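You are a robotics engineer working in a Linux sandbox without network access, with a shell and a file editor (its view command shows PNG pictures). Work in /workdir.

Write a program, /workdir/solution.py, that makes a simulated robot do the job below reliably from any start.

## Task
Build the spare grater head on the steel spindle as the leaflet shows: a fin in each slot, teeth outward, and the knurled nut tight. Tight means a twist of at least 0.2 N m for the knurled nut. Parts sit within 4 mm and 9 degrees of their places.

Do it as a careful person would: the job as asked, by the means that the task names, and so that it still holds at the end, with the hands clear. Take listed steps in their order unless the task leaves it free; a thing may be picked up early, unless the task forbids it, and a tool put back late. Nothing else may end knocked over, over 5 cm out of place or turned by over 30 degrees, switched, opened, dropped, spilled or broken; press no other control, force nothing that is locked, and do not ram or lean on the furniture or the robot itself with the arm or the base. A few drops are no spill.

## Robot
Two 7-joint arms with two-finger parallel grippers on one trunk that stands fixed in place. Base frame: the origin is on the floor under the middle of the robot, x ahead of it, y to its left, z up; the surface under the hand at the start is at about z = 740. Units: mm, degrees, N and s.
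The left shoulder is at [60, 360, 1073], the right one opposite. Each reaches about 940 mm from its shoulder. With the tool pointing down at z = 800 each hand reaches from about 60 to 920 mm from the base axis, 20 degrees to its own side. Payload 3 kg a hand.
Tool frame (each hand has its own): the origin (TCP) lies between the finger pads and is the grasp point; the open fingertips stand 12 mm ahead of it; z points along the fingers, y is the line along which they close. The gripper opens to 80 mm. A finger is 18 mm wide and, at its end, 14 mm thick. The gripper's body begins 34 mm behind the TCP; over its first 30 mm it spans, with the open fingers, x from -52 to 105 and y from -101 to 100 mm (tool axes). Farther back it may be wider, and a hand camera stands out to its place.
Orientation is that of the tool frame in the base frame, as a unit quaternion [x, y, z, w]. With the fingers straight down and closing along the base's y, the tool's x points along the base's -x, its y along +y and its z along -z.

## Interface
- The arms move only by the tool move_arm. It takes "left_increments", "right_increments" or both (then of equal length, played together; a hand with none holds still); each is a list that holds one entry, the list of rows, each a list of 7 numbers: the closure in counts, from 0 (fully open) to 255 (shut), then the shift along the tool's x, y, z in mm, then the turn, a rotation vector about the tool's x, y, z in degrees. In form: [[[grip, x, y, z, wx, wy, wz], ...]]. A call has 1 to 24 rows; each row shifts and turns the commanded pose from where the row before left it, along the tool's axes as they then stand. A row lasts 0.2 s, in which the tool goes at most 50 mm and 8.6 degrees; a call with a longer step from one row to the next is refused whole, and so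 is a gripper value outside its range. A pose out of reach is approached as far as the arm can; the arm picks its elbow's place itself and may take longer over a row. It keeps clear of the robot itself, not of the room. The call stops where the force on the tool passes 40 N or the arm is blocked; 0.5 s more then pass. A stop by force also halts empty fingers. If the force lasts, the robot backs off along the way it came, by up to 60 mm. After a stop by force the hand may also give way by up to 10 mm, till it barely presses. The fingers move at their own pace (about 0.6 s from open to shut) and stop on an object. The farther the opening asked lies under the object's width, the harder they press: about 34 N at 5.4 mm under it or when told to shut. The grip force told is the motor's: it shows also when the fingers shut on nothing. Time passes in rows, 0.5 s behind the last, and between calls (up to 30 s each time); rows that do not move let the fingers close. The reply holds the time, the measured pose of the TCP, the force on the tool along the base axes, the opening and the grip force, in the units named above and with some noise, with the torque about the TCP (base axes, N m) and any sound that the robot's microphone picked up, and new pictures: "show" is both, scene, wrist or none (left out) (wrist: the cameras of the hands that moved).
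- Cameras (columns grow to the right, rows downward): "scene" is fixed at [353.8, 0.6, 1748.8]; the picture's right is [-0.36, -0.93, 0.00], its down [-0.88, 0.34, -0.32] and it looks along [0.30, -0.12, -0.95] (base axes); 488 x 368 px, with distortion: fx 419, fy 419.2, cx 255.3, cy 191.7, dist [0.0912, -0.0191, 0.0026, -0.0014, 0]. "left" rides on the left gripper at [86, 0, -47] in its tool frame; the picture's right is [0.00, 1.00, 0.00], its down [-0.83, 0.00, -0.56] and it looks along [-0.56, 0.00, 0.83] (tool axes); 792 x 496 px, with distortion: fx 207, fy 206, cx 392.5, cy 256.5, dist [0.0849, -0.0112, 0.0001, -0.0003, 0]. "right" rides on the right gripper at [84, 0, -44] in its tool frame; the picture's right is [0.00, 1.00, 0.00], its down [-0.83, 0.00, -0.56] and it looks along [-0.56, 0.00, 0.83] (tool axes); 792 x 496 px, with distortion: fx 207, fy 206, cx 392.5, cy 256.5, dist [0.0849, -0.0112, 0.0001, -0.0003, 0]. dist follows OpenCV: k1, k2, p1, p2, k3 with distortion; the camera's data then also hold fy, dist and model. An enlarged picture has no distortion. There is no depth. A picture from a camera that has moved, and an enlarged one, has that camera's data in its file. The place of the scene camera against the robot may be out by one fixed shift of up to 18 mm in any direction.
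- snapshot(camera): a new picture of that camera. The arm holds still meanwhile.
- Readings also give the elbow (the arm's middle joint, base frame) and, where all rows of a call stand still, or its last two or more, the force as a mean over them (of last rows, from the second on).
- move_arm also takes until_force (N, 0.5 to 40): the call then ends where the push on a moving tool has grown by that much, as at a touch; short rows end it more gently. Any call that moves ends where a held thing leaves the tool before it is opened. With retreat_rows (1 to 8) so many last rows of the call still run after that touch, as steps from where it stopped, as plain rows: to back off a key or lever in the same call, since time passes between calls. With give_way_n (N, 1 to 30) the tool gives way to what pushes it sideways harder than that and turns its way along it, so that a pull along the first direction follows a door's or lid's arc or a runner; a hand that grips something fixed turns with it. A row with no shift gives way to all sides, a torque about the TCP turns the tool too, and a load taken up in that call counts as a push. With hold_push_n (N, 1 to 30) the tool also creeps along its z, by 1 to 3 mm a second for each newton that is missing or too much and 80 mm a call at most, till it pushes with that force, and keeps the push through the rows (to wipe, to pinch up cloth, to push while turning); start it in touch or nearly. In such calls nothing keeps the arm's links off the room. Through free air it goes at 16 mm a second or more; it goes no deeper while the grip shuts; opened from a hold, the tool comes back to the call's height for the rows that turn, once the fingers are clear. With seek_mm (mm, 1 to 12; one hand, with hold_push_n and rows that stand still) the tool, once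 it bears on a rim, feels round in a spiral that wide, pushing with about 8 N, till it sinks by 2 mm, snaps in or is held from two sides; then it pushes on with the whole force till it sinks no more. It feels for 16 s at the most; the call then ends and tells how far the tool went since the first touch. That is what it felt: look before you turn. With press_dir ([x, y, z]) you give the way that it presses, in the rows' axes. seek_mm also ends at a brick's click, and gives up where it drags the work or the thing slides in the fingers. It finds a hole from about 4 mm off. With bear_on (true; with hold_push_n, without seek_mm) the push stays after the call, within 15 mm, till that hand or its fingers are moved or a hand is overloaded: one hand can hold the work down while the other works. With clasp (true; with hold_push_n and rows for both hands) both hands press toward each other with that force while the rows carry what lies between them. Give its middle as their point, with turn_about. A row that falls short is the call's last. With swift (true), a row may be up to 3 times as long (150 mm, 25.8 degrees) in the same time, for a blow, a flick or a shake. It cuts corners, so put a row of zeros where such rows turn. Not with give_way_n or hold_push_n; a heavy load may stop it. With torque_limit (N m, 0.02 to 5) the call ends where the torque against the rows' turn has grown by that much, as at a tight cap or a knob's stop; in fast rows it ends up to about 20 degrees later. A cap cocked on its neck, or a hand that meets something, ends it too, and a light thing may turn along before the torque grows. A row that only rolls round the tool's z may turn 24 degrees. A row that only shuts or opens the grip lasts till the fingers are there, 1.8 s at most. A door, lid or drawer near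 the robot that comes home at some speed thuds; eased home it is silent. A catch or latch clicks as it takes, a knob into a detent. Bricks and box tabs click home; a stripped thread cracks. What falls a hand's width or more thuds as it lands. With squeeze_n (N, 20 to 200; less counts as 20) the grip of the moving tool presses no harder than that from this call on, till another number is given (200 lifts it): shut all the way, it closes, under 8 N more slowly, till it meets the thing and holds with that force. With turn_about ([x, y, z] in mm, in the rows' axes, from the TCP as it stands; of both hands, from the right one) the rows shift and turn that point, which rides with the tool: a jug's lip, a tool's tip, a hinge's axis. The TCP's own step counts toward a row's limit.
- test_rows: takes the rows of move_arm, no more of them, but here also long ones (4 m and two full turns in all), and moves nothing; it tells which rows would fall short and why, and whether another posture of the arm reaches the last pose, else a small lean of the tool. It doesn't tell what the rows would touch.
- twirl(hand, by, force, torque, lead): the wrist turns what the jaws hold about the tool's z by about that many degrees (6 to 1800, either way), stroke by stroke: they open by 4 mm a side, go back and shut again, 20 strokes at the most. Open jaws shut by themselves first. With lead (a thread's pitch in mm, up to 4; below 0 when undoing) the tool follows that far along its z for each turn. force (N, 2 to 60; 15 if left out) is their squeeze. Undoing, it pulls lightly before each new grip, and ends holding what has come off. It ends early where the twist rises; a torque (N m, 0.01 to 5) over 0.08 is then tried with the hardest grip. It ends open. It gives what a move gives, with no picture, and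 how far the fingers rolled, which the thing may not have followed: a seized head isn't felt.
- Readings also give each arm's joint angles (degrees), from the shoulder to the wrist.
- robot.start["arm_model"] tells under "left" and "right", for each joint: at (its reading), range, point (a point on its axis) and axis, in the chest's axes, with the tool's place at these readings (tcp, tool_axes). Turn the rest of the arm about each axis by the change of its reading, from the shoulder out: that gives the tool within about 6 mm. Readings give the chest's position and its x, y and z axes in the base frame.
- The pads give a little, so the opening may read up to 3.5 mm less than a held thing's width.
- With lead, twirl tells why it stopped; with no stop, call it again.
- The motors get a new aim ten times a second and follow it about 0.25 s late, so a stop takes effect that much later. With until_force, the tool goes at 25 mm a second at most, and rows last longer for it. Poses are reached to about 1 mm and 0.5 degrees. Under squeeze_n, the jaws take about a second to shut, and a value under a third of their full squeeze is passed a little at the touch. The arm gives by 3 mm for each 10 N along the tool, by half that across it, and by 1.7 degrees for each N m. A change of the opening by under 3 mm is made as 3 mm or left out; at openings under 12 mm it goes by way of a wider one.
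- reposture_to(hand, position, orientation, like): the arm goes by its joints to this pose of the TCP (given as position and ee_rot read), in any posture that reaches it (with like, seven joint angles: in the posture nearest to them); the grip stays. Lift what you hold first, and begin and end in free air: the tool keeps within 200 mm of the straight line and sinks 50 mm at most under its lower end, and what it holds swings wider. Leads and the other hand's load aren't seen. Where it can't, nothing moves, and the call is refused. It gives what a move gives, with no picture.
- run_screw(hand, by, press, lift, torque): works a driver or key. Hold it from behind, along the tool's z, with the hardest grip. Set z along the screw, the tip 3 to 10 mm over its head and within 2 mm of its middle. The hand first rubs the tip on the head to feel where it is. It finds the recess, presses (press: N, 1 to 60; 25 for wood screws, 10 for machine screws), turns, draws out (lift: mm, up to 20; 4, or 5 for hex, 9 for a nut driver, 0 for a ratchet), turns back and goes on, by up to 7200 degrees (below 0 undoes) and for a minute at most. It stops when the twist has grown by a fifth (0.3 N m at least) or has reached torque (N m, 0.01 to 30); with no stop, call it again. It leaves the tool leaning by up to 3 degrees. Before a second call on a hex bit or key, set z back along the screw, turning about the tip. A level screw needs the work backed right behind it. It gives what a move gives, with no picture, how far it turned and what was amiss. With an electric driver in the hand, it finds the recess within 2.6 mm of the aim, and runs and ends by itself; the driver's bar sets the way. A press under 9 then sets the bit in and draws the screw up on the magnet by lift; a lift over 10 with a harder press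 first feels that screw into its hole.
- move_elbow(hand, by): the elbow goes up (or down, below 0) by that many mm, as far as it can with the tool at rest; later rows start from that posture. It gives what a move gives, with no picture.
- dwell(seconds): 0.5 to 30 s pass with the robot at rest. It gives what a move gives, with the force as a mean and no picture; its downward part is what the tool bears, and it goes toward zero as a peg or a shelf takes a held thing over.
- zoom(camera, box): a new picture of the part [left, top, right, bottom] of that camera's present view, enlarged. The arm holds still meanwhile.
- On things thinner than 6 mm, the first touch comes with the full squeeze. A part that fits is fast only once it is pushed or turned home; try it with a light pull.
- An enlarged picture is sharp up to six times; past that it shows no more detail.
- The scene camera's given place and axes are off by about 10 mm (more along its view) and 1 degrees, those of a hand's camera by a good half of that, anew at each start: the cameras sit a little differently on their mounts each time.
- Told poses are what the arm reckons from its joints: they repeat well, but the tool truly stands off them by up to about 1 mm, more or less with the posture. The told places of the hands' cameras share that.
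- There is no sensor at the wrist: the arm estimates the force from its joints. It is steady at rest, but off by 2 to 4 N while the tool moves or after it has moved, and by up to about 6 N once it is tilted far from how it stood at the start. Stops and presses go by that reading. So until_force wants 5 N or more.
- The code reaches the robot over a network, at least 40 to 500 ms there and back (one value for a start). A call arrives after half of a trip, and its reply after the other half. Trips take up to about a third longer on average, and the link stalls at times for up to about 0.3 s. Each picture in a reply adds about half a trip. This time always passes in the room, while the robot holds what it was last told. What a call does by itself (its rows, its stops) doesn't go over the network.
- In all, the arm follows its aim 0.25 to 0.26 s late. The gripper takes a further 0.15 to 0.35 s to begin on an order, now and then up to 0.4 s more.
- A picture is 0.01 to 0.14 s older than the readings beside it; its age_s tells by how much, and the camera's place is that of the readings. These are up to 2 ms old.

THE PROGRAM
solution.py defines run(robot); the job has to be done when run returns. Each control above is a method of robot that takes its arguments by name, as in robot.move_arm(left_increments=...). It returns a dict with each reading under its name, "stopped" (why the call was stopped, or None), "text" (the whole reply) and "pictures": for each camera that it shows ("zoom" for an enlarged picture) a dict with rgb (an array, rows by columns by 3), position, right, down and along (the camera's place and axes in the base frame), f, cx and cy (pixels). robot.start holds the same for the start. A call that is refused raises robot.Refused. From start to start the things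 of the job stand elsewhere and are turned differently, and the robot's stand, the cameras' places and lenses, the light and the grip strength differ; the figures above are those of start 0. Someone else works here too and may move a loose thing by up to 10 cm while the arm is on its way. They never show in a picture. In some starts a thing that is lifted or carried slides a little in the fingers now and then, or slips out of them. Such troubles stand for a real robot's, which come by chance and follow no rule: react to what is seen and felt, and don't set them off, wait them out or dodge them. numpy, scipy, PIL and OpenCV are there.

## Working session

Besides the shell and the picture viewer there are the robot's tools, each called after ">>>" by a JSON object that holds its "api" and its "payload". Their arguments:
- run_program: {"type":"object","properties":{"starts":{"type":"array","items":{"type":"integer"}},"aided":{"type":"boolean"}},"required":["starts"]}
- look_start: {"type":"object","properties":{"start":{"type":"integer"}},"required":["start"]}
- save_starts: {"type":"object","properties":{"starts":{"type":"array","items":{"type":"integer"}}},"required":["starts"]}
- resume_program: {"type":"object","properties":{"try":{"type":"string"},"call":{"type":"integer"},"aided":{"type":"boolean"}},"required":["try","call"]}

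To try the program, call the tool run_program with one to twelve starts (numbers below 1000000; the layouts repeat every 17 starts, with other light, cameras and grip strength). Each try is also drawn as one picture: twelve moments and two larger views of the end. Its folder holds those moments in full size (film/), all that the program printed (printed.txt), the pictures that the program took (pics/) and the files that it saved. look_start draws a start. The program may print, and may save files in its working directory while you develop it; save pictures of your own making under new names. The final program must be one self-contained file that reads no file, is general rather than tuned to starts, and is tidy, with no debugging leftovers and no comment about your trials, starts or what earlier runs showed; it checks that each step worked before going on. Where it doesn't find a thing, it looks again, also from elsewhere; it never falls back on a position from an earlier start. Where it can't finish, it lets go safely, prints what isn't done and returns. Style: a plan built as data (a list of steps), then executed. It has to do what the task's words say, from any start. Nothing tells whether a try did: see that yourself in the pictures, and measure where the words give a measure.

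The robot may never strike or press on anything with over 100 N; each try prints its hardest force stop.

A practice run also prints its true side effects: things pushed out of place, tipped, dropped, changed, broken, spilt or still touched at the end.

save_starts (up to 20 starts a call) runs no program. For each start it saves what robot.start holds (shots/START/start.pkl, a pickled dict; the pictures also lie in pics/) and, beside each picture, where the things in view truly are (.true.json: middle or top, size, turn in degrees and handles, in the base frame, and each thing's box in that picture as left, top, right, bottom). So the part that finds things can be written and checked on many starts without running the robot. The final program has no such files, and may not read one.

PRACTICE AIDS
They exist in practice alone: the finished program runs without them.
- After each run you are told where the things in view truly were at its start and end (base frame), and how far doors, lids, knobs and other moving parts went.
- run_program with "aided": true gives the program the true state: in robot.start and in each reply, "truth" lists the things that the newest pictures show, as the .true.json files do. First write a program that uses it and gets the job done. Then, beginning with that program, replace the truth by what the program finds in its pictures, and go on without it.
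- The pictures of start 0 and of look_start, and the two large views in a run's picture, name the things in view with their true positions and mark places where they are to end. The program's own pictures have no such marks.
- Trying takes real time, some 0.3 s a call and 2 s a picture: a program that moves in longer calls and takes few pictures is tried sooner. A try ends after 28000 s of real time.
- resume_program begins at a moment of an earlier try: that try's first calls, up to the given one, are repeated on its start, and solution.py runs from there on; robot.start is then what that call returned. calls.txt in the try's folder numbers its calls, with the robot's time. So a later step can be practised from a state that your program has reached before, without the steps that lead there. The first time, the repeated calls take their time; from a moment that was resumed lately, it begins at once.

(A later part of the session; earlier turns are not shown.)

```bash
cd /workdir; cat dev/src/f_bench.py dev/src/g_cell.py
```

```text
# ---------------------------------------------------------------- the things of the job

@dataclass(frozen=True)
class Part:
    """A round part that goes on the spindle.  Heights are those of its underside above the table."""
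    name: str
    shape: Turned
    colours: tuple
    lies_at: float      # where it is found
    seat: float         # where it ends
    let_go: float       # the lowest that the hand can take it
    toe: float          # how far the fingertips stay above its underside
    leans: tuple        # of the tool, with which it can go on the spindle
    keyed: bool = False

    @property
    def width(self):
        return 2 * self.shape.radius

    @cached_property
    def bulk(self):
        return np.vstack([disc(self.shape.radius) + [0, 0, z] for z in (0, self.shape.height)])

    @property
    def flat(self):
        """Whether the fingers have to reach below it, so that it has to lie on a prop."""
        return self.toe < 0

    def middle(self, place):
        return carry(place, (0, 0, self.shape.height / 2))


PLATE = Part('brass plate', PLATE_SHAPE, ('gold', 'pine'), 18, 68, 78, -6, (38, 44))
HUB = Part('slotted hub', HUB_SHAPE, ('blue',), 0, 72, 81, 3.5, (38, 44), keyed=True)
CAP = Part('nose cap', CAP_SHAPE, ('blue',), 0, 128, 128, 2.5, (0, 10, 20, 30))
WASHER = Part('red washer', WASHER_SHAPE, ('red',), 18, 146, 152, -4.5, (0, 10, 20, 30, 38, 44))
NUT = Part('knurled nut', NUT_SHAPE, ('gold', 'pine'), 0, 148, 155.3, 3.5, (0,))
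PARTS = (PLATE, HUB, CAP, WASHER, NUT)

TIP = 158.0                                 # the spindle's end above the table
PEDESTAL = np.array([35.0, 0, 18])          # where the plate lies on the rest
SLOT_ANGLES = (0, 90, 180, 270, 45, 135, 225, 315)
FIXTURES = {'holder': (box(25, 155), ('pine',), range(90, 270, 2), 14),
            'stand': (box(40, 40), ('pine',), range(-45, 45, 5), 12),
            'rest': (box(75, 40), ('walnut', 'gold', 'red'), range(-90, 90, 4), 8),
            'drain disc': (disc(46), ('white',), (0,), 31)}


class Bench:
    """What is known of the table: where things are, and how far the head is built."""

    def __init__(self):
        self.table = 740.0
        self.wall = -np.inf         # one is taken to stand at the table's right end
        self.places = {}            # the frames of the fixtures and of the parts that lie about
        self.mounted = []
        self.fins = list(range(len(HOLDER_SLOTS)))
        self.lifted = set()         # the holder's slots whose fin may have been lost
        self.balks = Counter()      # the failed grasps at each of them
        self.strays = []            # the frames of fins that were dropped
        self.filled = []
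        self.hub = None             # its frame once it is on the spindle
        self.tops = self.clutter = self.first_oddity = None
        self.surveys = 0

    def read(self, views):
        """Finds the things in wide pictures."""
        self.tops = tops = [TopView(view, self.table) for view in views]
        self.wall, self.strays = right_end(tops), []
        self.places = {name: self.places[name] for name in ('stand',) if name in self.places}
        for name, (outline, colours, yaws, _) in FIXTURES.items():
            if name not in self.places:
                self.adopt(name, likely_places(tops, outline, colours, yaws), 0)
        if 'stand' not in self.places:
            raise Trouble('the spindle is not to be seen')
        for part in PARTS:
            if part not in self.mounted:
                self.adopt(part, likely_places(tops, disc(part.shape.radius), part.colours), part.lies_at)
        self.map_clutter()
        if self.first_oddity is None:
            self.first_oddity = cv2.dilate(oddity(tops, self.blocks()), kernel(8))

    def map_clutter(self):
        self.clutter = clutter_heights(self.tops, self.blocks(), self.places['stand'])

    def news(self, near):
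        """Points where something unknown has turned up; first the plain ones that are near one of these."""
        odd = oddity(self.tops, self.blocks()) - self.first_oddity
        peaks = table_top(self.tops) & (odd > 0.04) & (odd >= cv2.dilate(odd, kernel(24)))
        distance = np.min([np.linalg.norm(GRID[peaks] - point[:2], axis=1) for point in near], 0)
        order = np.argsort((1 + (distance / 80) ** 2) / np.minimum(odd[peaks], 0.3))
        log('  news', np.c_[GRID[peaks], odd[peaks]][order[:6]].round(2).tolist())  #DEV
        return [np.r_[xy, self.table] for xy in GRID[peaks][order]]

    def haunts(self, part, losses):
        """Points where a part may be: where it seems to be, where something has turned up, and where its colour shows."""
        seems = [self.places[part][:3, 3]] if part in self.places else []
        coloured = [place[:3, 3] for place in likely_places(self.tops, disc(part.shape.radius), part.colours)]
        points = seems + self.news(losses or [self.on_spindle()[:3, 3]])[:3] + coloured[:3]
        return [point for i, point in enumerate(points) if all(np.linalg.norm((point - other)[:2]) > 15 for other in points[:i])]

    def adopt(self, thing, candidates, height):
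        """Takes the best place for a thing that no other has taken."""
        taken = np.zeros(CELLS, np.uint8)
        for foot, _ in self.blocks(without=['rest'] * (height > 0)):
            paint(taken, foot, 1)
        for place in candidates:
            if not cv2.dilate(taken, kernel(6))[cells_of(place[:, 3])]:
                self.places[thing] = frame((0, 0, self.table + height)) @ place
                return

    def place_of(self, thing):
        if thing not in self.places:
            raise Trouble(f'the {getattr(thing, "name", thing)} is not to be seen')
        return self.places[thing]

    def on_spindle(self, height=0.0):
        return self.places['stand'] @ frame((0, 0, height))

    def is_on_spindle(self, part):
        return part in self.places and np.linalg.norm((self.places[part] - self.on_spindle())[:2, 3]) < 6

    def fingers_fit(self, part, yaw):
        """The washer lies on a bar along its rest; the fingers have to straddle that."""
        return part is not WASHER or abs(wrap(yaw - yaw_of(self.place_of('rest')), 180)) < 28

    def blocks(self, without=()):
        """The known things as (footprint, top)."""
        shapes = {name: [(outline, top)] for name, (outline, _, _, top) in FIXTURES.items()}
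        shapes['stand'] += [(box(16, 68), 7), (disc(14), 68)]
        if 'spindle' not in without:
            shapes['stand'] += [(disc(5), TIP), *((disc(p.shape.radius), p.seat + p.shape.height + 4) for p in self.mounted)]
            shapes['stand'] += [(disc(radius), top) for radius, top in ((37, 116), (31, 126), (24, 133)) if self.filled]
        if 'fins' not in without:
            shapes['holder'] += [(carry(HOLDER_SLOTS[fin], box(14, 2, 13)), 60) for fin in self.fins]
        if 'props' not in without:
            shapes['rest'] += [(disc(18) + PEDESTAL * [1, 1, 0], 18), (box(20, 4, -40), 18)]
        known = {thing: place for thing, place in self.places.items() if thing not in without}
        loose = [carry(known[part], part.bulk) for part in PARTS if part in known] + [carry(place, FIN_BULK) for place in self.strays]
        return [(carry(known[name], outline), known[name][2, 3] + top) for name in FIXTURES if name in known
                for outline, top in shapes[name]] + [(bulk, bulk[:, 2].max() + 4) for bulk in loose]

    def heights(self, without=()):
        return Heights(self.clutter, self.blocks(without))

    def foreseen(self, part):
        """The bench as it will be when this part's turn has come."""
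        later = copy(self)
        later.mounted = PARTS[:PARTS.index(part)]
        later.places = {thing: place for thing, place in self.places.items() if thing not in later.mounted}
        if HUB in later.mounted:
            later.fins, later.filled = [], SLOT_ANGLES
        return later

    def room(self, without=()):
        """For each cell, how far the bare table reaches round it."""
        bare = self.heights(without).widened[..., 0] < self.table + 3
        return CELL * cv2.distanceTransform(bare.astype(np.uint8), cv2.DIST_L2, 5)

    def free_spots(self):
        """Places on the near part of the table, those with the most room round them first."""
        room = self.room()
        near = max(420, self.places['stand'][0, 3] - 320)
        spots = lattice((near, -330, self.table), (near + 240, 90, self.table), 30)
        return sorted(spots, key=lambda spot: -room[cells_of(spot)])[:8]


# ---------------------------------------------------------------- moving about

@dataclass
class Hold:
    """How a thing sits in a hand: its origin in the tool frame, the lean that makes it upright,
    and its yaw less the tool's."""
    thing: object
    numbers: np.ndarray
    bulk: np.ndarray

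    @classmethod
    def of(cls, thing, tool, place, bulk):
        """The fingers draw a thing's middle between them as they shut."""
        T = inverse(tool) @ place
        origin = T[:3, 3] - [0, carry(T, bulk.mean(0))[1], 0]
        return cls(thing, np.r_[origin, bearing((-T[2, 2], T[0, 2])), bearing((T[1, 1], T[1, 0]))], bulk)

    @staticmethod
    def frame_for(numbers):
        return frame(numbers[:3], 0, -180 - numbers[3]) @ frame(yaw=numbers[4])

    @property
    def frame(self):
        return self.frame_for(self.numbers)

    @property
    def points(self):
        return carry(self.frame, self.bulk)

    def pose(self, origin, yaw):
        return pose_for(origin, self.numbers[:3], yaw, self.numbers[3])

    def resting(self, spot, yaw, lean):
        """The pose that has the thing touch down on a spot."""
        pose = pose_for(spot, self.points.mean(0), yaw, lean)
        return raised(pose, spot[2] - carry(tool_frame(pose), self.points)[:, 2].min())


@dataclass
class Way:
    """A way to do something: the hand travels to the first pose and goes straight to the others."""
    hand: Hand
    poses: list
    fingers: np.ndarray
    rank: float = 0
    thing: object = None

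    @cached_property
    def strain(self):
        return max(map(self.hand.strain, self.poses))


class Cell:
    """Both hands and the table.  One hand works at a time; the other waits at its side."""
    WAITING = {'right': np.array([590.0, -335, 1100, 0, 0]), 'left': np.array([470.0, 370, 1100, 0, 0])}
    EASY_REACH = (530.0, 620.0)

    def __init__(self, robot):
        self.robot = robot
        self.hands = [Hand(robot, side) for side in ('right', 'left')]
        self.bench = Bench()

    def drawn_in(self, hand, pose):
        """The pose shifted so that the wrist is at an easy distance from the shoulder, and off the wall."""
        out = (carry(tool_frame(pose), FLANGE) - hand.shoulder) * [1, 1, 0]
        reach = np.linalg.norm(out)
        pose = pose + [*(out * (np.clip(reach, *self.EASY_REACH) / reach - 1)), 0, 0]
        return pose + [0, max(0, self.bench.wall + 40 - hand.outline(pose)[:, 1].min()), 0, 0, 0]

    def route(self, hand, goal):
        """Poses that lead up, over everything and down to a goal.  Large turns are made at an easy reach."""
        stops = [hand.pose, goal]
        turn = np.linalg.norm((goal - hand.pose)[3:])
        if turn > 30:
            stops[1:1] = [self.drawn_in(hand, pose) for pose in np.linspace(hand.pose, goal, 2 + int(turn / 70))]
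        level = 1060
        if self.bench.clutter is not None:
            heights = self.bench.heights()
            extra = finger_points(hand.opening, hand.opening)
            extra = np.vstack([extra, hand.hold.points]) if hand.hold else extra
            level = 10 + max(pose[2] + heights.lift_needed(hand.outline(pose, extra))[3]
                             for a, b in zip(stops, stops[1:])
                             for pose in np.linspace(a, b, 2 + int(np.linalg.norm((b - a) * [1, 1, 0, 2, 2]) / 25)))
        poses = [hand.pose, *(raised(pose, max(0, level - pose[2])) for pose in stops), goal]
        return [b for a, b in zip(poses, poses[1:]) if np.linalg.norm(b - a) > 0.01]

    def follow(self, hand, goal):
        for leg, pose in enumerate(self.route(hand, goal)):
            if leg:
                hand.raise_elbow()
                hand.resync()
            hand.go(pose)

    def park(self, hand):
        if np.linalg.norm(hand.pose - self.WAITING[hand.side]) > 10:
            self.follow(hand, self.WAITING[hand.side])

    def straighten(self, hand):
        """Brings an arm back by its joints if it has got into a posture from which no row leads home."""
        home = self.WAITING[hand.side]
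        if hand.posture and np.linalg.norm(hand.pose - home) > 10 and not hand.can_follow(self.route(hand, home)):
            hand.move(raised(hand.pose, max(0, home[2] - hand.pose[2])))
            hand.reposture(home)

    def busy_hand(self):
        return next((hand for hand in self.hands if hand.hold), None)

    def losses(self):
        return [point for hand in self.hands for point in hand.losses]

    def other(self, hand):
        return self.hands[hand is self.hands[0]]

    def travel(self, hand, goal):
        self.park(self.other(hand))
        self.follow(hand, goal)
        log('at', hand.side, goal, hand.joints, hand.reading['clock'])  #DEV

    def clearance(self, way, heights):
        """The room left round the hand all along a way; none if it is out of reach."""
        hand = way.hand
        if way.strain > 1:
            return 0
        points = np.vstack([hand.outline(pose, way.fingers) for pose in way.poses])
        ahead, aside, above = (points - self.WAITING[self.other(hand).side][:3]).T
        barred = (ahead < 130) & (aside * hand.outward < 125) & (above > -60) | (points[:, 1] < self.bench.wall)
        return 0 if barred.any() else heights.clearance(points)

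    def choose(self, ways, heights, what):
        """The best of these ways that is clear and that the arm can follow."""
        rated = [(self.clearance(way, heights), way) for way in ways]
        rated = sorted((entry for entry in rated if entry[0]),
                       key=lambda entry: (-min(entry[0], 6), entry[1].rank, max(0.8, entry[1].strain) - entry[0] / 200))
        for _, way in rated[:15]:
            self.park(self.other(way.hand))
            if way.hand.can_follow(self.route(way.hand, way.poses[0]) + way.poses[1:]):
                log('chose', what, way.hand.side, way.poses[-1], 'clear', _, 'of', len(rated), 'strain', way.strain)  #DEV
                return way
            log('  rejected', way.hand.side, way.poses[-1], way.hand.verdict)  #DEV
        raise NoWay(f'there is no clear way to {what}')
```

```bash
cd /workdir; cat dev/src/h_look.py
```

```text
# ---------------------------------------------------------------- looking

def around(place, radius, top, bottom=0):
    return carry(place, lattice((-radius, -radius, bottom), (radius, radius, top), 200))


class Lookout(Cell):
    SURVEY = {'right': ((520, -260, 1080, 0, 20), (760, -220, 1080, 120, 25)),
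              'left': ((520, 120, 1080, 0, 20), (760, 120, 1080, -120, 25))}

    def find_cameras(self):
        """Finds where each camera sits on its hand, from how it sees the finger pads."""
        for hand in self.hands:
            self.park(hand)
            hand.posture = list(hand.joints)
        for hand in self.hands:
            views = []
            for opening in (24, 80):
                hand.jaws(opening)
                views.insert(0, hand.zoom(carry(hand.tool, lattice((-14, -opening / 2 - 22, -14), (14, opening / 2 + 22, 18), 200))))
                keep('pads', views[0])  #DEV

            def scene(numbers, count=2):
                return [(view, pads(view.opening), inverse(hand.told_mount @ nudge(numbers))) for view in views[:count]]

            start = max(([0, 0, depth, 0, 0, 0] for depth in range(-33, 34, 3)),
                        key=lambda numbers: Sight(*scene(numbers)[0]).hunt(110)[1])
            numbers, _ = fit(lambda numbers: scene(numbers, 1), start, [6, 6, 4, 0.3, 0.3, 0.3], hunt=110)
            numbers, share = fit(scene, numbers, [6, 6, 4, 0.4, 0.4, 0.4], hunt=20)
            log('pads', hand.side, numbers, share)  #DEV
            if share < 0.4:
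                raise Trouble(f'the {hand.side} camera does not show the finger pads')
            hand.mount, hand.pad_views = hand.told_mount @ nudge(numbers), views

    def survey(self):
        """Looks over the whole table from four places, other ones each time."""
        shift = 30 * heading(110 * self.bench.surveys) * (self.bench.surveys > 0)
        self.bench.surveys += 1
        views = []
        for hand in self.hands[::-1]:
            hand.jaws(80)
            for pose in self.SURVEY[hand.side]:
                self.travel(hand, np.add(pose, [*shift, 0, 0]))
                views.append(hand.snapshot())
                keep('survey', views[-1])  #DEV
        self.bench.read(views)
        log('survey', {getattr(k, 'name', k): np.round([*v[:3, 3], yaw_of(v)], 1).tolist() for k, v in self.bench.places.items()})  #DEV

    def find_spindle(self):
        """Looks at the spindle's stand from several sides, which also settles the cameras' places."""
        for hand in self.hands:
            stand = self.bench.place_of('stand')
            views = []
            for turn, lean, back in ((-65, 0, 222), (0, -8, 294), (65, 0, 222), (10, 0, 130)):
                ways = [Way(hand, [pose_for(stand[:3, 3] - back * heading(yaw) + [0, 0, 277], hand.mount[:3, 3], yaw, lean)],
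                            finger_points(80, 80), rank)
                        for rank, yaw in enumerate(bearing(stand[:3, 3] - hand.shoulder) + np.linspace(turn, turn / 2, 4))]
                with suppress(NoWay):
                    self.travel(hand, self.choose(ways, self.bench.heights(), "a view of the spindle's stand").poses[0])
                    views.append(hand.zoom(around(stand, 48, 32)))
                    keep('foot', views[-1])  #DEV

            def scene(numbers):
                mount = hand.mount @ nudge(numbers[:6])
                return ([(view, pads(view.opening), inverse(mount)) for view in hand.pad_views]
                        + [(view, STAND_SHAPE, inverse(view.tool @ mount) @ frame(numbers[6:9] + astray, numbers[9]))
                           for view, astray in zip(views, numbers[10:].reshape(-1, 3))])

            start = np.r_[np.zeros(6), stand[:3, 3], yaw_of(stand), np.zeros(3 * len(views))]
            numbers, share = fit(scene, start, np.r_[3, 3, 3, 0.7, 0.7, 0.7, 5, 5, 3, 3, np.full(3 * len(views), 0.4)], hunt=40)
            log('stand', hand.side, numbers[:10], share, len(views))  #DEV
            if share < 0.35 or len(views) < 2:
                del self.bench.places['stand']
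                raise Trouble("the spindle's stand is not where it seemed to be")
            hand.mount = hand.mount @ nudge(numbers[:6])
            self.bench.places['stand'] = frame(numbers[6:9], numbers[9])
            self.bench.table = numbers[8]

    def look_along(self, way, points):
        """Pictures of some points from the first two poses of a way."""
        self.travel(way.hand, way.poses[0])
        views = [way.hand.zoom(points)]
        for pose in way.poses[1:2]:
            way.hand.go(pose)
            views.append(way.hand.zoom(points))
        return views

    def look_from(self, eyes, points, what):
        """Pictures of some points from above.  eyes(yaw) lists sets of places for the camera, the best first."""
        ways = [Way(hand, [pose_for(eye, hand.mount[:3, 3], yaw, lean) for eye in places], finger_points(80, 0), 500 * rank)
                for hand in self.hands for lean in (0, 12) for yaw in hand.yaws(points[0], 20) for rank, places in enumerate(eyes(yaw))]
        for way in ways:
            way.rank += np.linalg.norm((way.poses[0] - way.hand.pose) * [1, 1, 1, 3, 3]) + 4000 * max(0, way.strain - 0.93)
        return self.look_along(self.choose(ways, self.bench.heights(), 'a view of ' + what), points)

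    def look_down(self, radius, height):
        """A picture from straight above the spindle, of a ring of this radius at this height."""
        eye = self.bench.on_spindle(TIP + 100)[:3, 3]
        return self.look_from(lambda yaw: [[eye]], carry(self.bench.on_spindle(height), disc(radius)), 'the spindle')[0]

    def look_at(self, point):
        """Two pictures of a place on the table, from above and a little to either side."""
        def eyes(yaw):
            return [carry(frame(point, yaw), [(-50, -35, height), (-50, 35, height)]) for height in (150, 190, 240)]

        views = self.look_from(eyes, carry(frame(point), disc(90)), 'the table')
        for view in views: keep('look at', view, guess=point)  #DEV
        return views


# ---------------------------------------------------------------- handling things that lie flat or askew

def low_side(bulk):
    """A point between a thing's middle and where it touches the table."""
    return 0.7 * bulk.mean(0) + 0.3 * bulk[bulk[:, 2] < bulk[:, 2].min() + 3].mean(0)


class Handling(Lookout):
    @staticmethod
    def shut_on(hand, hold, width, within):
        opening = hand.opening
        hand.jaws(0)
        log('shut', hand.opening, hand.reading[hand.side + '_gripper_force'], hold.numbers, hand.tool[:3, 3], hand.reading['clock'])  #DEV
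        if abs(hand.opening - width) > within:
            hand.jaws(opening)
            raise Trouble('the fingers did not shut on the part')
        hand.hold = hold

    def set_down(self, hand, suits=lambda place: True, first=()):
        """Puts what a hand holds on a free spot, as nearly upright as the hand can lean there.  Gives its frame."""
        hold, ways = hand.hold, []
        upright, fingers = hold.numbers[3], np.vstack([finger_points(80, 0), hold.points])
        leans = {np.clip(upright, -20 - more, 40 + more) for more in range(0, 21, 4)}
        for (rank, spot), lean in product([*((-100, spot) for spot in first), *enumerate(self.bench.free_spots())], leans):
            for yaw in hand.yaws(spot, 30):
                pose = hold.resting(spot, yaw, lean)
                way = Way(hand, [raised(pose, 14)], fingers, thing=tool_frame(pose) @ hold.frame)
                way.rank = rank + 10 * abs(lean - upright) + 100 * max(0, way.strain - 0.88)
                if hand.outline(pose)[:, 2].min() > self.bench.table + 2 and suits(way.thing):
                    ways.append(way)
        way = self.choose(ways, self.bench.heights(), 'a free place')
        self.travel(hand, way.poses[0])
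        hand.sink(18)
        hand.release(min(80, hand.opening + 16))
        hand.rise(40)
        return way.thing

    @staticmethod
    def pinch_way(hand, point, yaw, width, rank=0):
        """The fingertips down to just above this point of a flat thing's underside."""
        return Way(hand, [np.r_[point + [0, 0, FINGERTIP + lift], yaw, 0] for lift in (70, 30, 5)], finger_points(width + 8, width), rank, width)

    @staticmethod
    def pinch(way, thing, place, bulk):
        """Lifts a flat thing by its edges.  If the fingertips meet what it lies on, they press on that as they shut."""
        hand, width = way.hand, way.thing
        hand.settle(way.poses[-1], within=0.6)
        if hand.sink(11, shift=1):
            hand.jaws(width - 3)
        else:
            hand.press()
            hand.ask(width - 2)
            hand.press(rows=8, squeeze_n=20)
        log('pinch', hand.opening, hand.reading[hand.side + '_gripper_force'], hand.tool[:3, 3], hand.reading['clock'])  #DEV
        if hand.reading[hand.side + '_gripper_force'] > 6 and abs(hand.opening - width) < 2.5:
            gap = hand.tool[2, 3] - FINGERTIP - carry(place, bulk)[:, 2].min()
            hand.hold = Hold.of(thing, hand.tool, frame((0, 0, gap * (abs(gap) < 3))) @ place, bulk)
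        hand.rise(30, shift=5)
        if not hand.hold:
            raise Trouble('the fingertips did not catch the flat part')

    def drag(self, top, bulk, merit=lambda shift: 0, without=()):
        """Presses the shut fingertips on a thing's top and draws it to where there is more room.

        merit(shift) tells how much else speaks for a shift.  Gives the shift made.
        """
        if bulk[:, 2].min() > self.bench.table + 6 and np.linalg.norm(top[:2] - self.bench.on_spindle()[:2, 3]) > 60:
            raise NoWay('a part cannot be lifted, and lies on something that would be dragged along')
        room, ways = self.bench.room(without), []
        for turn, length in product(range(0, 360, 30), (40, 80, 120)):
            shift = length * heading(turn)
            rank = length / 10 - merit(shift) - sum(min(20, room[cells_of(bulk + share * shift)].min()) for share in (0.3, 0.6, 1))
            end = np.r_[(top + shift)[:2], self.bench.table + 5]
            ways += [Way(hand, [pose_for(point, (0, 0, FINGERTIP), yaw, lean) for point in (top + [0, 0, 10], top + [0, 0, 3], end)],
                         finger_points(0, 0), rank - lean, shift)
                     for hand in self.hands for lean in (0, -15) for yaw in hand.yaws(top, 45)]
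        way = self.choose(ways, self.bench.heights(without), 'draw a part out')
        hand = way.hand
        hand.jaws(0)
        self.travel(hand, way.poses[0])
        hand.sink(20, shift=1.5)
        log('drag', way.thing, hand.tool[:3, 3], top)  #DEV
        hand.press(rows=3)
        hand.press(way.thing, rows=24)
        log('  dragged', hand.tool[:3, 3], hand.reading['stopped'])  #DEV
        hand.rise(30)
        hand.jaws(80)
        return way.thing
```

```bash
cd /workdir; cat dev/src/i_parts.py dev/src/k_job.py
```

```text
# ---------------------------------------------------------------- the round parts

def spiral(pitch, rings):
    """Offsets to try, the nearest first."""
    return [pitch * ring * heading(turn) for ring in range(rings + 1)
            for turn in np.linspace(0, 360, max(1, 6 * ring), endpoint=False)]


def level_yaws(hand, place):
    """The yaws at which the fingers shut across a round part's axis."""
    return [yaw for yaw in hand.yaws(place[:3, 3], 5) if abs(place[:3, 2] @ heading(yaw + 90)) < 0.1]


@dataclass
class Grip:
    """A hand and its lean; for a part bound for the spindle, also the ways to put it on."""
    hand: Hand
    lean: float
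    onward: list = None


class PartWork(Handling):
    tight = retrying = False

    @staticmethod
    def grasp_pose(part, place, yaw, lean):
        """The fingers' pose round a part, with its middle in line with that of the pads."""
        middle = part.middle(place)
        pose = pose_for(middle, (0, 0, 5), yaw, lean)
        toe = middle[2] - part.shape.height / 2 + part.toe - 5 * np.hypot(*place[:2, 2])
        return raised(pose, toe - carry(tool_frame(pose), finger_points(0, 0))[:, 2].min())

    def mounting_ways(self, hand, hold, yaws):
        """Two places to see the spindle's end from, then above it and down on it."""
        part = hold.thing
        for yaw in yaws:
            above, down = (hold.pose(self.bench.on_spindle(height)[:3, 3], yaw) for height in (TIP + 4, part.let_go))
            looks = [above + [*(0.7 * above[4] * heading(yaw) + side * heading(yaw + 90) + [0, 0, 12]), 0, 0] for side in (-40, 40)]
            yield Way(hand, [*looks, above, down], finger_points(part.width + 12, part.width))

    def mounting_grips(self, part):
        """The grips with which a part can go on the spindle."""
        heights, grips = self.bench.heights(['spindle', part]), []
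        for hand, lean in product(self.hands, part.leans):
            hold = Hold.of(part, tool_frame(self.grasp_pose(part, frame(), 0, lean)), frame(), part.bulk)
            ways = self.mounting_ways(hand, hold, hand.yaws(self.bench.on_spindle()[:3, 3], 5 if part.keyed else 15))
            grips.append(Grip(hand, lean, [way for way in ways if self.clearance(way, heights)]))
        return grips

    def grasp_ways(self, part, place, grips):
        """A keyed part has to be taken so that a way onward brings it square with the spindle,
        and one that lies askew so that the hand can turn it as far as may be toward upright.
        """
        twist = yaw_of(self.bench.on_spindle()) - yaw_of(place)
        for grip in grips:
            for yaw in level_yaws(grip.hand, place):
                onward = [0] * 2 if grip.onward is None else [
                    way.strain for way in grip.onward if not part.keyed or abs(wrap(way.poses[0][3] - yaw - twist, 90)) < 5]
                if len(onward) > part.keyed and self.bench.fingers_fit(part, yaw):
                    pose = self.grasp_pose(part, place, yaw, grip.lean)
                    upright = Hold.of(part, tool_frame(pose), place, part.bulk).numbers[3]
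                    rank = (abs(grip.lean) + 5 * max(0, abs(upright - 10) - 35)
                            + 400 * max(0, min(onward) - 0.93, grip.hand.strain(pose) - 0.93))
                    yield Way(grip.hand, [raised(pose, 90), raised(pose, 35), pose], finger_points(part.width + 14, part.width), rank)

    @staticmethod
    def recognise(views, part, guess, spread, hunt):
        place, _ = measure(views, part.shape, guess, spread + [0, 0, 0], hunt)
        if part.keyed:
            place = max((place @ frame(yaw=turn) for turn in range(0, 90, 2)), key=lambda turned: sum(
                Sight(view, part.shape, inverse(view.camera) @ turned).hunt(2)[1] for view in views))
        place, share = measure(views, part.shape, place, [2, 2, 2, 0, 0, 2], hunt=0)
        face = carry(place, disc(0.7 * part.shape.radius) + [0, 0, part.shape.height])
        return place, share * (part_colour(views[-1], face) == part.colours[0])

    def look_closely(self, part, way):
        """Measures a part from the first two poses of a way to it."""
        place = self.bench.place_of(part)
        views = self.look_along(way, around(place, part.shape.radius + 10, part.shape.height + 5, -5))
        for view in views: keep('find ' + part.name, view, guess=place)  #DEV
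        place, share = self.recognise(views, part, place, [8, 8, 2], hunt=90)
        log('found', part.name, place[:3, 3], yaw_of(place), share)  #DEV
        if share < 0.45:
            raise Trouble(f'the {part.name} is not where it was')
        self.bench.places[part] = place
        return place

    def reach_round(self, part, grips):
        """Brings the open fingers round a part with one of these grips."""
        for _ in range(4):
            heights = self.bench.heights([part, 'spindle' if self.bench.is_on_spindle(part) else 'props' * part.flat])
            plan = self.choose(self.grasp_ways(part, self.bench.place_of(part), grips), heights, f'the {part.name}')
            hand, room = plan.hand, min(4, self.clearance(plan, heights))
            hand.jaws(part.width + 14)
            for way in self.grasp_ways(part, self.look_closely(part, plan), grips):
                same = way.hand is hand and np.array_equal(way.poses[0][3:], plan.poses[0][3:])
                if same and way.rank < plan.rank + 8 and self.clearance(way, heights) >= room:
                    hand.settle(raised(way.poses[-1], 26), within=0.8)
                    if not hand.sink(26, shift=4):
                        raise Trouble(f'the fingers met something on their way to the {part.name}')
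                    return hand
        raise NoWay(f'there is no room round the {part.name}')

    def take(self, part, grips):
        hand = self.reach_round(part, grips)
        self.shut_on(hand, Hold.of(part, hand.tool, self.bench.places[part], part.bulk), part.width - 1.5, 2)
        del self.bench.places[part]
        hand.rise(20, shift=10)
        return hand

    def put_aside(self, hand):
        part = hand.hold.thing
        self.bench.places[part] = self.set_down(hand, first=[carry(self.bench.place_of('rest'), PEDESTAL)] if part is PLATE else [])

    def drag_part(self, part):
        place = self.bench.places[part]
        bulk = carry(place, part.bulk)
        self.bench.places[part] = frame(self.drag(low_side(bulk) + [0, 0, part.shape.height / 2 + 3], bulk, without=[part])) @ place

    def shift(self, part):
        """Brings a thick part to a free place; by dragging, if there is no room to lift it."""
        try:
            hand = self.busy_hand() or self.take(part, [Grip(hand, lean) for hand in self.hands for lean in range(-35, 56, 5)])
        except NoWay:
            self.drag_part(part)
        else:
            self.put_aside(hand)

    def locate(self, part, points):
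        """Finds how a part lies near one of some points.  Tells whether that is upright."""
        drum, waist = part.shape.drum()
        lies = [(0, 0), *product((15, 30, 60, 90), range(0, 360, 20))]
        for point in points:
            with suppress(Trouble):
                views = self.look_at(np.r_[point[:2], self.bench.table + 10])
                axis, _ = best_of(views, drum, [frame((*point[:2], self.bench.table + 12), turn, tilt) for tilt, turn in lies])
                senses = [axis @ frame(pitch=pitch) @ frame((0, 0, -waist)) for pitch in (0, 180)]
                found = [self.recognise(views, part, sense, [1, 1, 1], 0) for sense in senses if sense[2, 2] > 0 or not part.flat]
                log('locate', part.name, point, [(part.middle(p), int(np.degrees(np.arccos(min(1, p[2, 2])))), round(float(s), 2)) for p, s in found])  #DEV
                place, share = max(found, key=lambda one: (one[1] - 0.4) * len(part.shape.edges((inverse(one[0]) @ views[0].camera)[:3, 3])))
                if share > 0.5:
                    upright = place[2, 2] > 0.992
                    self.bench.places[part] = frame(place[:3, 3], yaw_of(place)) if upright else place
                    self.bench.map_clutter()
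                    return upright
        raise Trouble(f'the {part.name} is not to be seen')

    def set_right(self, part):
        """Looks for a part that may have fallen.  A thick one is turned upright, a little more with each grasp."""
        points = self.bench.haunts(part, self.losses())
        for _ in range(5):
            if self.locate(part, points) or part.flat:
                return
            self.shift(part)
            points = [part.middle(self.bench.places[part])]
        raise Trouble(f'the {part.name} does not come to lie upright')

    def pinch_part(self, part, grips):
        """Lifts a flat part that is off its prop."""
        place = self.bench.places[part]
        under, able = part.middle(place) - [0, 0, part.shape.height / 2], {grip.hand for grip in grips if grip.onward and not grip.lean}
        ways = [self.pinch_way(hand, under + aside * heading(yaw), yaw, part.width, abs(aside) + 10 * (hand not in able))
                for hand in self.hands for yaw in level_yaws(hand, place) for aside in (0, -3, 3)]
        try:
            way = self.choose(ways, self.bench.heights([part]), f'the {part.name}')
        except NoWay:
            self.drag_part(part)
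            raise
        way.hand.jaws(part.width + 8)
        seen = self.look_closely(part, way)
        way.poses[-1][:3] += part.middle(seen) - part.middle(place)
        self.pinch(way, part, seen, part.bulk)
        del self.bench.places[part]
        return way.hand

    def make_room(self, part):
        """Shifts a part to a free place if the growing head would keep the hands from it."""
        if not self.busy_hand():
            if self.retrying:
                self.set_right(part)
            heights = self.bench.foreseen(part).heights([part])
            if any(self.clearance(way, heights) >= 6 for way in self.grasp_ways(part, self.bench.place_of(part), self.mounting_grips(part))):
                return
        self.shift(part)

    def fetch(self, part):
        """Picks a part up so that it can go on the spindle; where that takes more room, shifts it first."""
        if self.retrying and not self.bench.is_on_spindle(part):
            self.set_right(part)
        grips = self.mounting_grips(part)
        with suppress(NoWay):
            return self.take(part, grips)
        if not part.flat:
            self.shift(part)
        elif part is WASHER:
            return self.pinch_part(part, grips)
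        else:
            self.put_aside(self.pinch_part(part, grips))
        return self.take(part, grips)

    def look_at_hold(self, hand, shape, spread):
        """Finds how the thing sits in the fingers now."""
        hold = hand.hold
        view = hand.zoom((carry(hand.tool, hold.points)[:, None] + around(frame(), 4, 4, -4)).reshape(-1, 3))
        keep('hold ' + getattr(hold.thing, 'name', 'fin'), view, hold=hold.numbers)  #DEV
        numbers, share = fit(lambda n: [(view, shape, inverse(hand.mount) @ Hold.frame_for(n))], hold.numbers, spread, hunt=40)
        log('hold', numbers - hold.numbers, share, hand.opening)  #DEV
        return numbers, share

    def find_tip(self, way):
        """Measures the spindle's end from the first two poses of a way to it."""
        stand = self.bench.on_spindle()
        views = self.look_along(way, around(stand, 14, TIP + 6, TIP - 35))
        for view in views: keep('tip', view, guess=stand)  #DEV
        lowest = max([TIP - 50] + [part.seat + part.shape.height for part in self.bench.mounted] + [132] * bool(self.bench.filled))
        axis, share = measure(views, spindle_shape(lowest + 1), stand, [1.5, 1.5, 1, 0, 0, 0])
        log('tip', axis[:3, 3] - stand[:3, 3], share)  #DEV
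        if share < 0.3:
            raise Trouble("the spindle's end is not where it was")
        return axis

    def thread(self, hand):
        """Takes the held part down the spindle."""
        hold, part, stand = hand.hold, hand.hold.thing, self.bench.on_spindle()
        yaws = hand.yaws(stand[:3, 3], 90, yaw_of(stand) - hold.numbers[4]) if part.keyed else hand.yaws(stand[:3, 3], 15)
        try:
            if hold.numbers[3] < part.leans[0] - 15:
                raise NoWay(f'the {part.name} is not held so that it can go down the spindle')
            way = self.choose(self.mounting_ways(hand, hold, yaws), self.bench.heights(['spindle']), 'the spindle')
        except NoWay:
            self.put_aside(hand)
            raise
        axis = self.find_tip(way)
        hand.go(way.poses[2])
        hold.numbers, share = self.look_at_hold(hand, part.shape, [2, 0.1, 1.5, 4, 3])
        if share < 0.3 or part is NUT and (abs(hold.numbers[0]) > 1.8 or abs(hold.numbers[3]) > 2.5):
            self.put_aside(hand)
            raise Trouble(f'the {part.name} does not sit right in the fingers')
        yaw = way.poses[2][3]
        yaw += wrap(yaw_of(stand) - yaw - hold.numbers[4], 90) * part.keyed
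        height = TIP + 3
        for offset in spiral(0.7, 2):
            hand.settle(hold.pose(carry(axis, (0, 0, height)) + offset, yaw), hold.numbers[:3], 1.5 * (height > TIP))
            hand.sink(height - part.let_go + 1.5)
            height = (hand.tool @ hold.frame)[2, 3] - axis[2, 3]
            log('down', offset, (hand.tool @ hold.frame - axis)[:2, 3], height, bool(hand.reading['stopped']), hand.reading[hand.side + '_wrist_force'])  #DEV
            if height < part.let_go + 1.5:
                return
            height += 2
            hand.rise(2)
        hand.rise(TIP + 10 - height)
        raise Trouble(f'the {part.name} does not go down the spindle')

    def put_on(self, part):
        hand = self.busy_hand() or self.fetch(part)
        self.thread(hand)
        hand.release(part.width + 10)
        hand.rise(20, shift=10)

    def screw_on(self, part):
        if self.bench.is_on_spindle(part):
            hand = self.reach_round(part, [Grip(hand, 0) for hand in self.hands])
        else:
            hand = self.busy_hand() or self.fetch(part)
            self.thread(hand)
            hand.hold = None
        for _ in range(16):
            hand.reading = self.robot.twirl(hand=hand.side, by=1800, lead=1.0, torque=0.3, force=15)
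            log('twirl', hand.tool[:3, 3], hand.opening, hand.reading['text'].split('chest axes')[-1][50:])  #DEV
            self.tight = any(words in hand.reading['text'] for words in ('rose to the torque', 'too hard'))
            if self.tight:
                break
        hand.resync()
        hand.jaws(part.width + 14)
        hand.rise(20, shift=10)

    def is_seated(self, part):
        """Sees whether a part lies on its seat.  Notes its place if it is on the spindle at all."""
        view = self.look_down(part.shape.radius + 12, part.seat + part.shape.height + 8)
        keep('seat ' + part.name, view, guess=self.bench.on_spindle(part.seat))  #DEV
        for height in np.arange(part.seat, min(part.seat + 30, TIP + 1), 5):
            place, share = self.recognise([view], part, self.bench.on_spindle(height), [1, 1, 3], hunt=30)
            above = place[2, 3] - self.bench.table - part.seat
            log('seat', part.name, place[:3, 3] - self.bench.on_spindle(part.seat)[:3, 3], yaw_of(place), share)  #DEV
            if share > 0.5 and above > -4:
                self.bench.places[part] = place
                return above < 4.5
        return False

    def is_on(self, part):
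        if not self.is_seated(part) or part is NUT and not self.tight:
            return False
        place = self.bench.places.pop(part)
        self.bench.mounted.append(part)
        if part is HUB:
            self.bench.hub = place @ frame(yaw=-90 * round(yaw_of(place) / 90))
        return True


# ---------------------------------------------------------------- the plan

class Job(PartWork, FinWork):
    TRIES = 8

    def withdraw(self):
        for hand in self.hands:
            self.park(hand)

    def recover(self):
        for hand in self.hands:
            hand.resync()
            log('recover', hand.side, hand.pose, hand.opening, hand.hold is not None)  #DEV
            keep('recover', hand.snapshot())  #DEV
            self.straighten(hand)
        if not self.busy_hand() and self.bench.surveys:
            self.survey()

    def carry_out(self, step):
        """Does a step till its check says that it worked.  Tells whether it did."""
        for attempt in range(self.TRIES):
            self.retrying = attempt > 0
            try:
                if self.retrying:
                    self.recover()
                    if step.check and not self.busy_hand() and step.check(self, *step.arguments):
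                        return True
                step.action(self, *step.arguments)
                if not step.check or step.check(self, *step.arguments):
                    return True
                raise Trouble('the check did not show it done')
            except (Trouble, self.robot.Refused) as trouble:
                print(f'Could not {step.name}: {trouble}.')
                log(f'TROUBLE {step.name}: {trouble}.')  #DEV
        return False

    def give_up(self):
        """Puts down what is held and takes the hands away."""
        for hand in self.hands:
            with suppress(Trouble, self.robot.Refused):
                hand.resync()
                if hand.hold:
                    (self.put_aside if hand.hold.thing in PARTS else self.return_fin)(hand)
            with suppress(Trouble, self.robot.Refused):
                self.straighten(hand)
                self.park(hand)


@dataclass
class Step:
    name: str
    action: object
    check: object = None        # the actions without one raise Trouble where they fail
    arguments: tuple = ()


PLAN = [Step('find the cameras', Job.find_cameras),
        Step('look over the table', Job.survey),
        Step('find the spindle', Job.find_spindle),
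        Step('make room round the knurled nut', Job.make_room, None, (NUT,)),
        Step('make room round the nose cap', Job.make_room, None, (CAP,)),
        Step('put on the brass plate', Job.put_on, Job.is_on, (PLATE,)),
        Step('put on the slotted hub', Job.put_on, Job.is_on, (HUB,)),
        *(Step(f'put a fin in the slot at {angle} degrees', Job.insert_fin, Job.is_filled, (angle,)) for angle in SLOT_ANGLES),
        Step('put on the nose cap', Job.put_on, Job.is_on, (CAP,)),
        Step('put on the red washer', Job.put_on, Job.is_on, (WASHER,)),
        Step('screw the knurled nut tight', Job.screw_on, Job.is_on, (NUT,)),
        Step('take the hands away', Job.withdraw)]


def run(robot):
    job = Job(robot)
    for index, step in enumerate(PLAN):
        log('==', step.name)  #DEV
        if not job.carry_out(step):
            job.give_up()
            print('Not done:', '; '.join(left.name for left in PLAN[index:]))
            return
    print('The grater head is built.')
```

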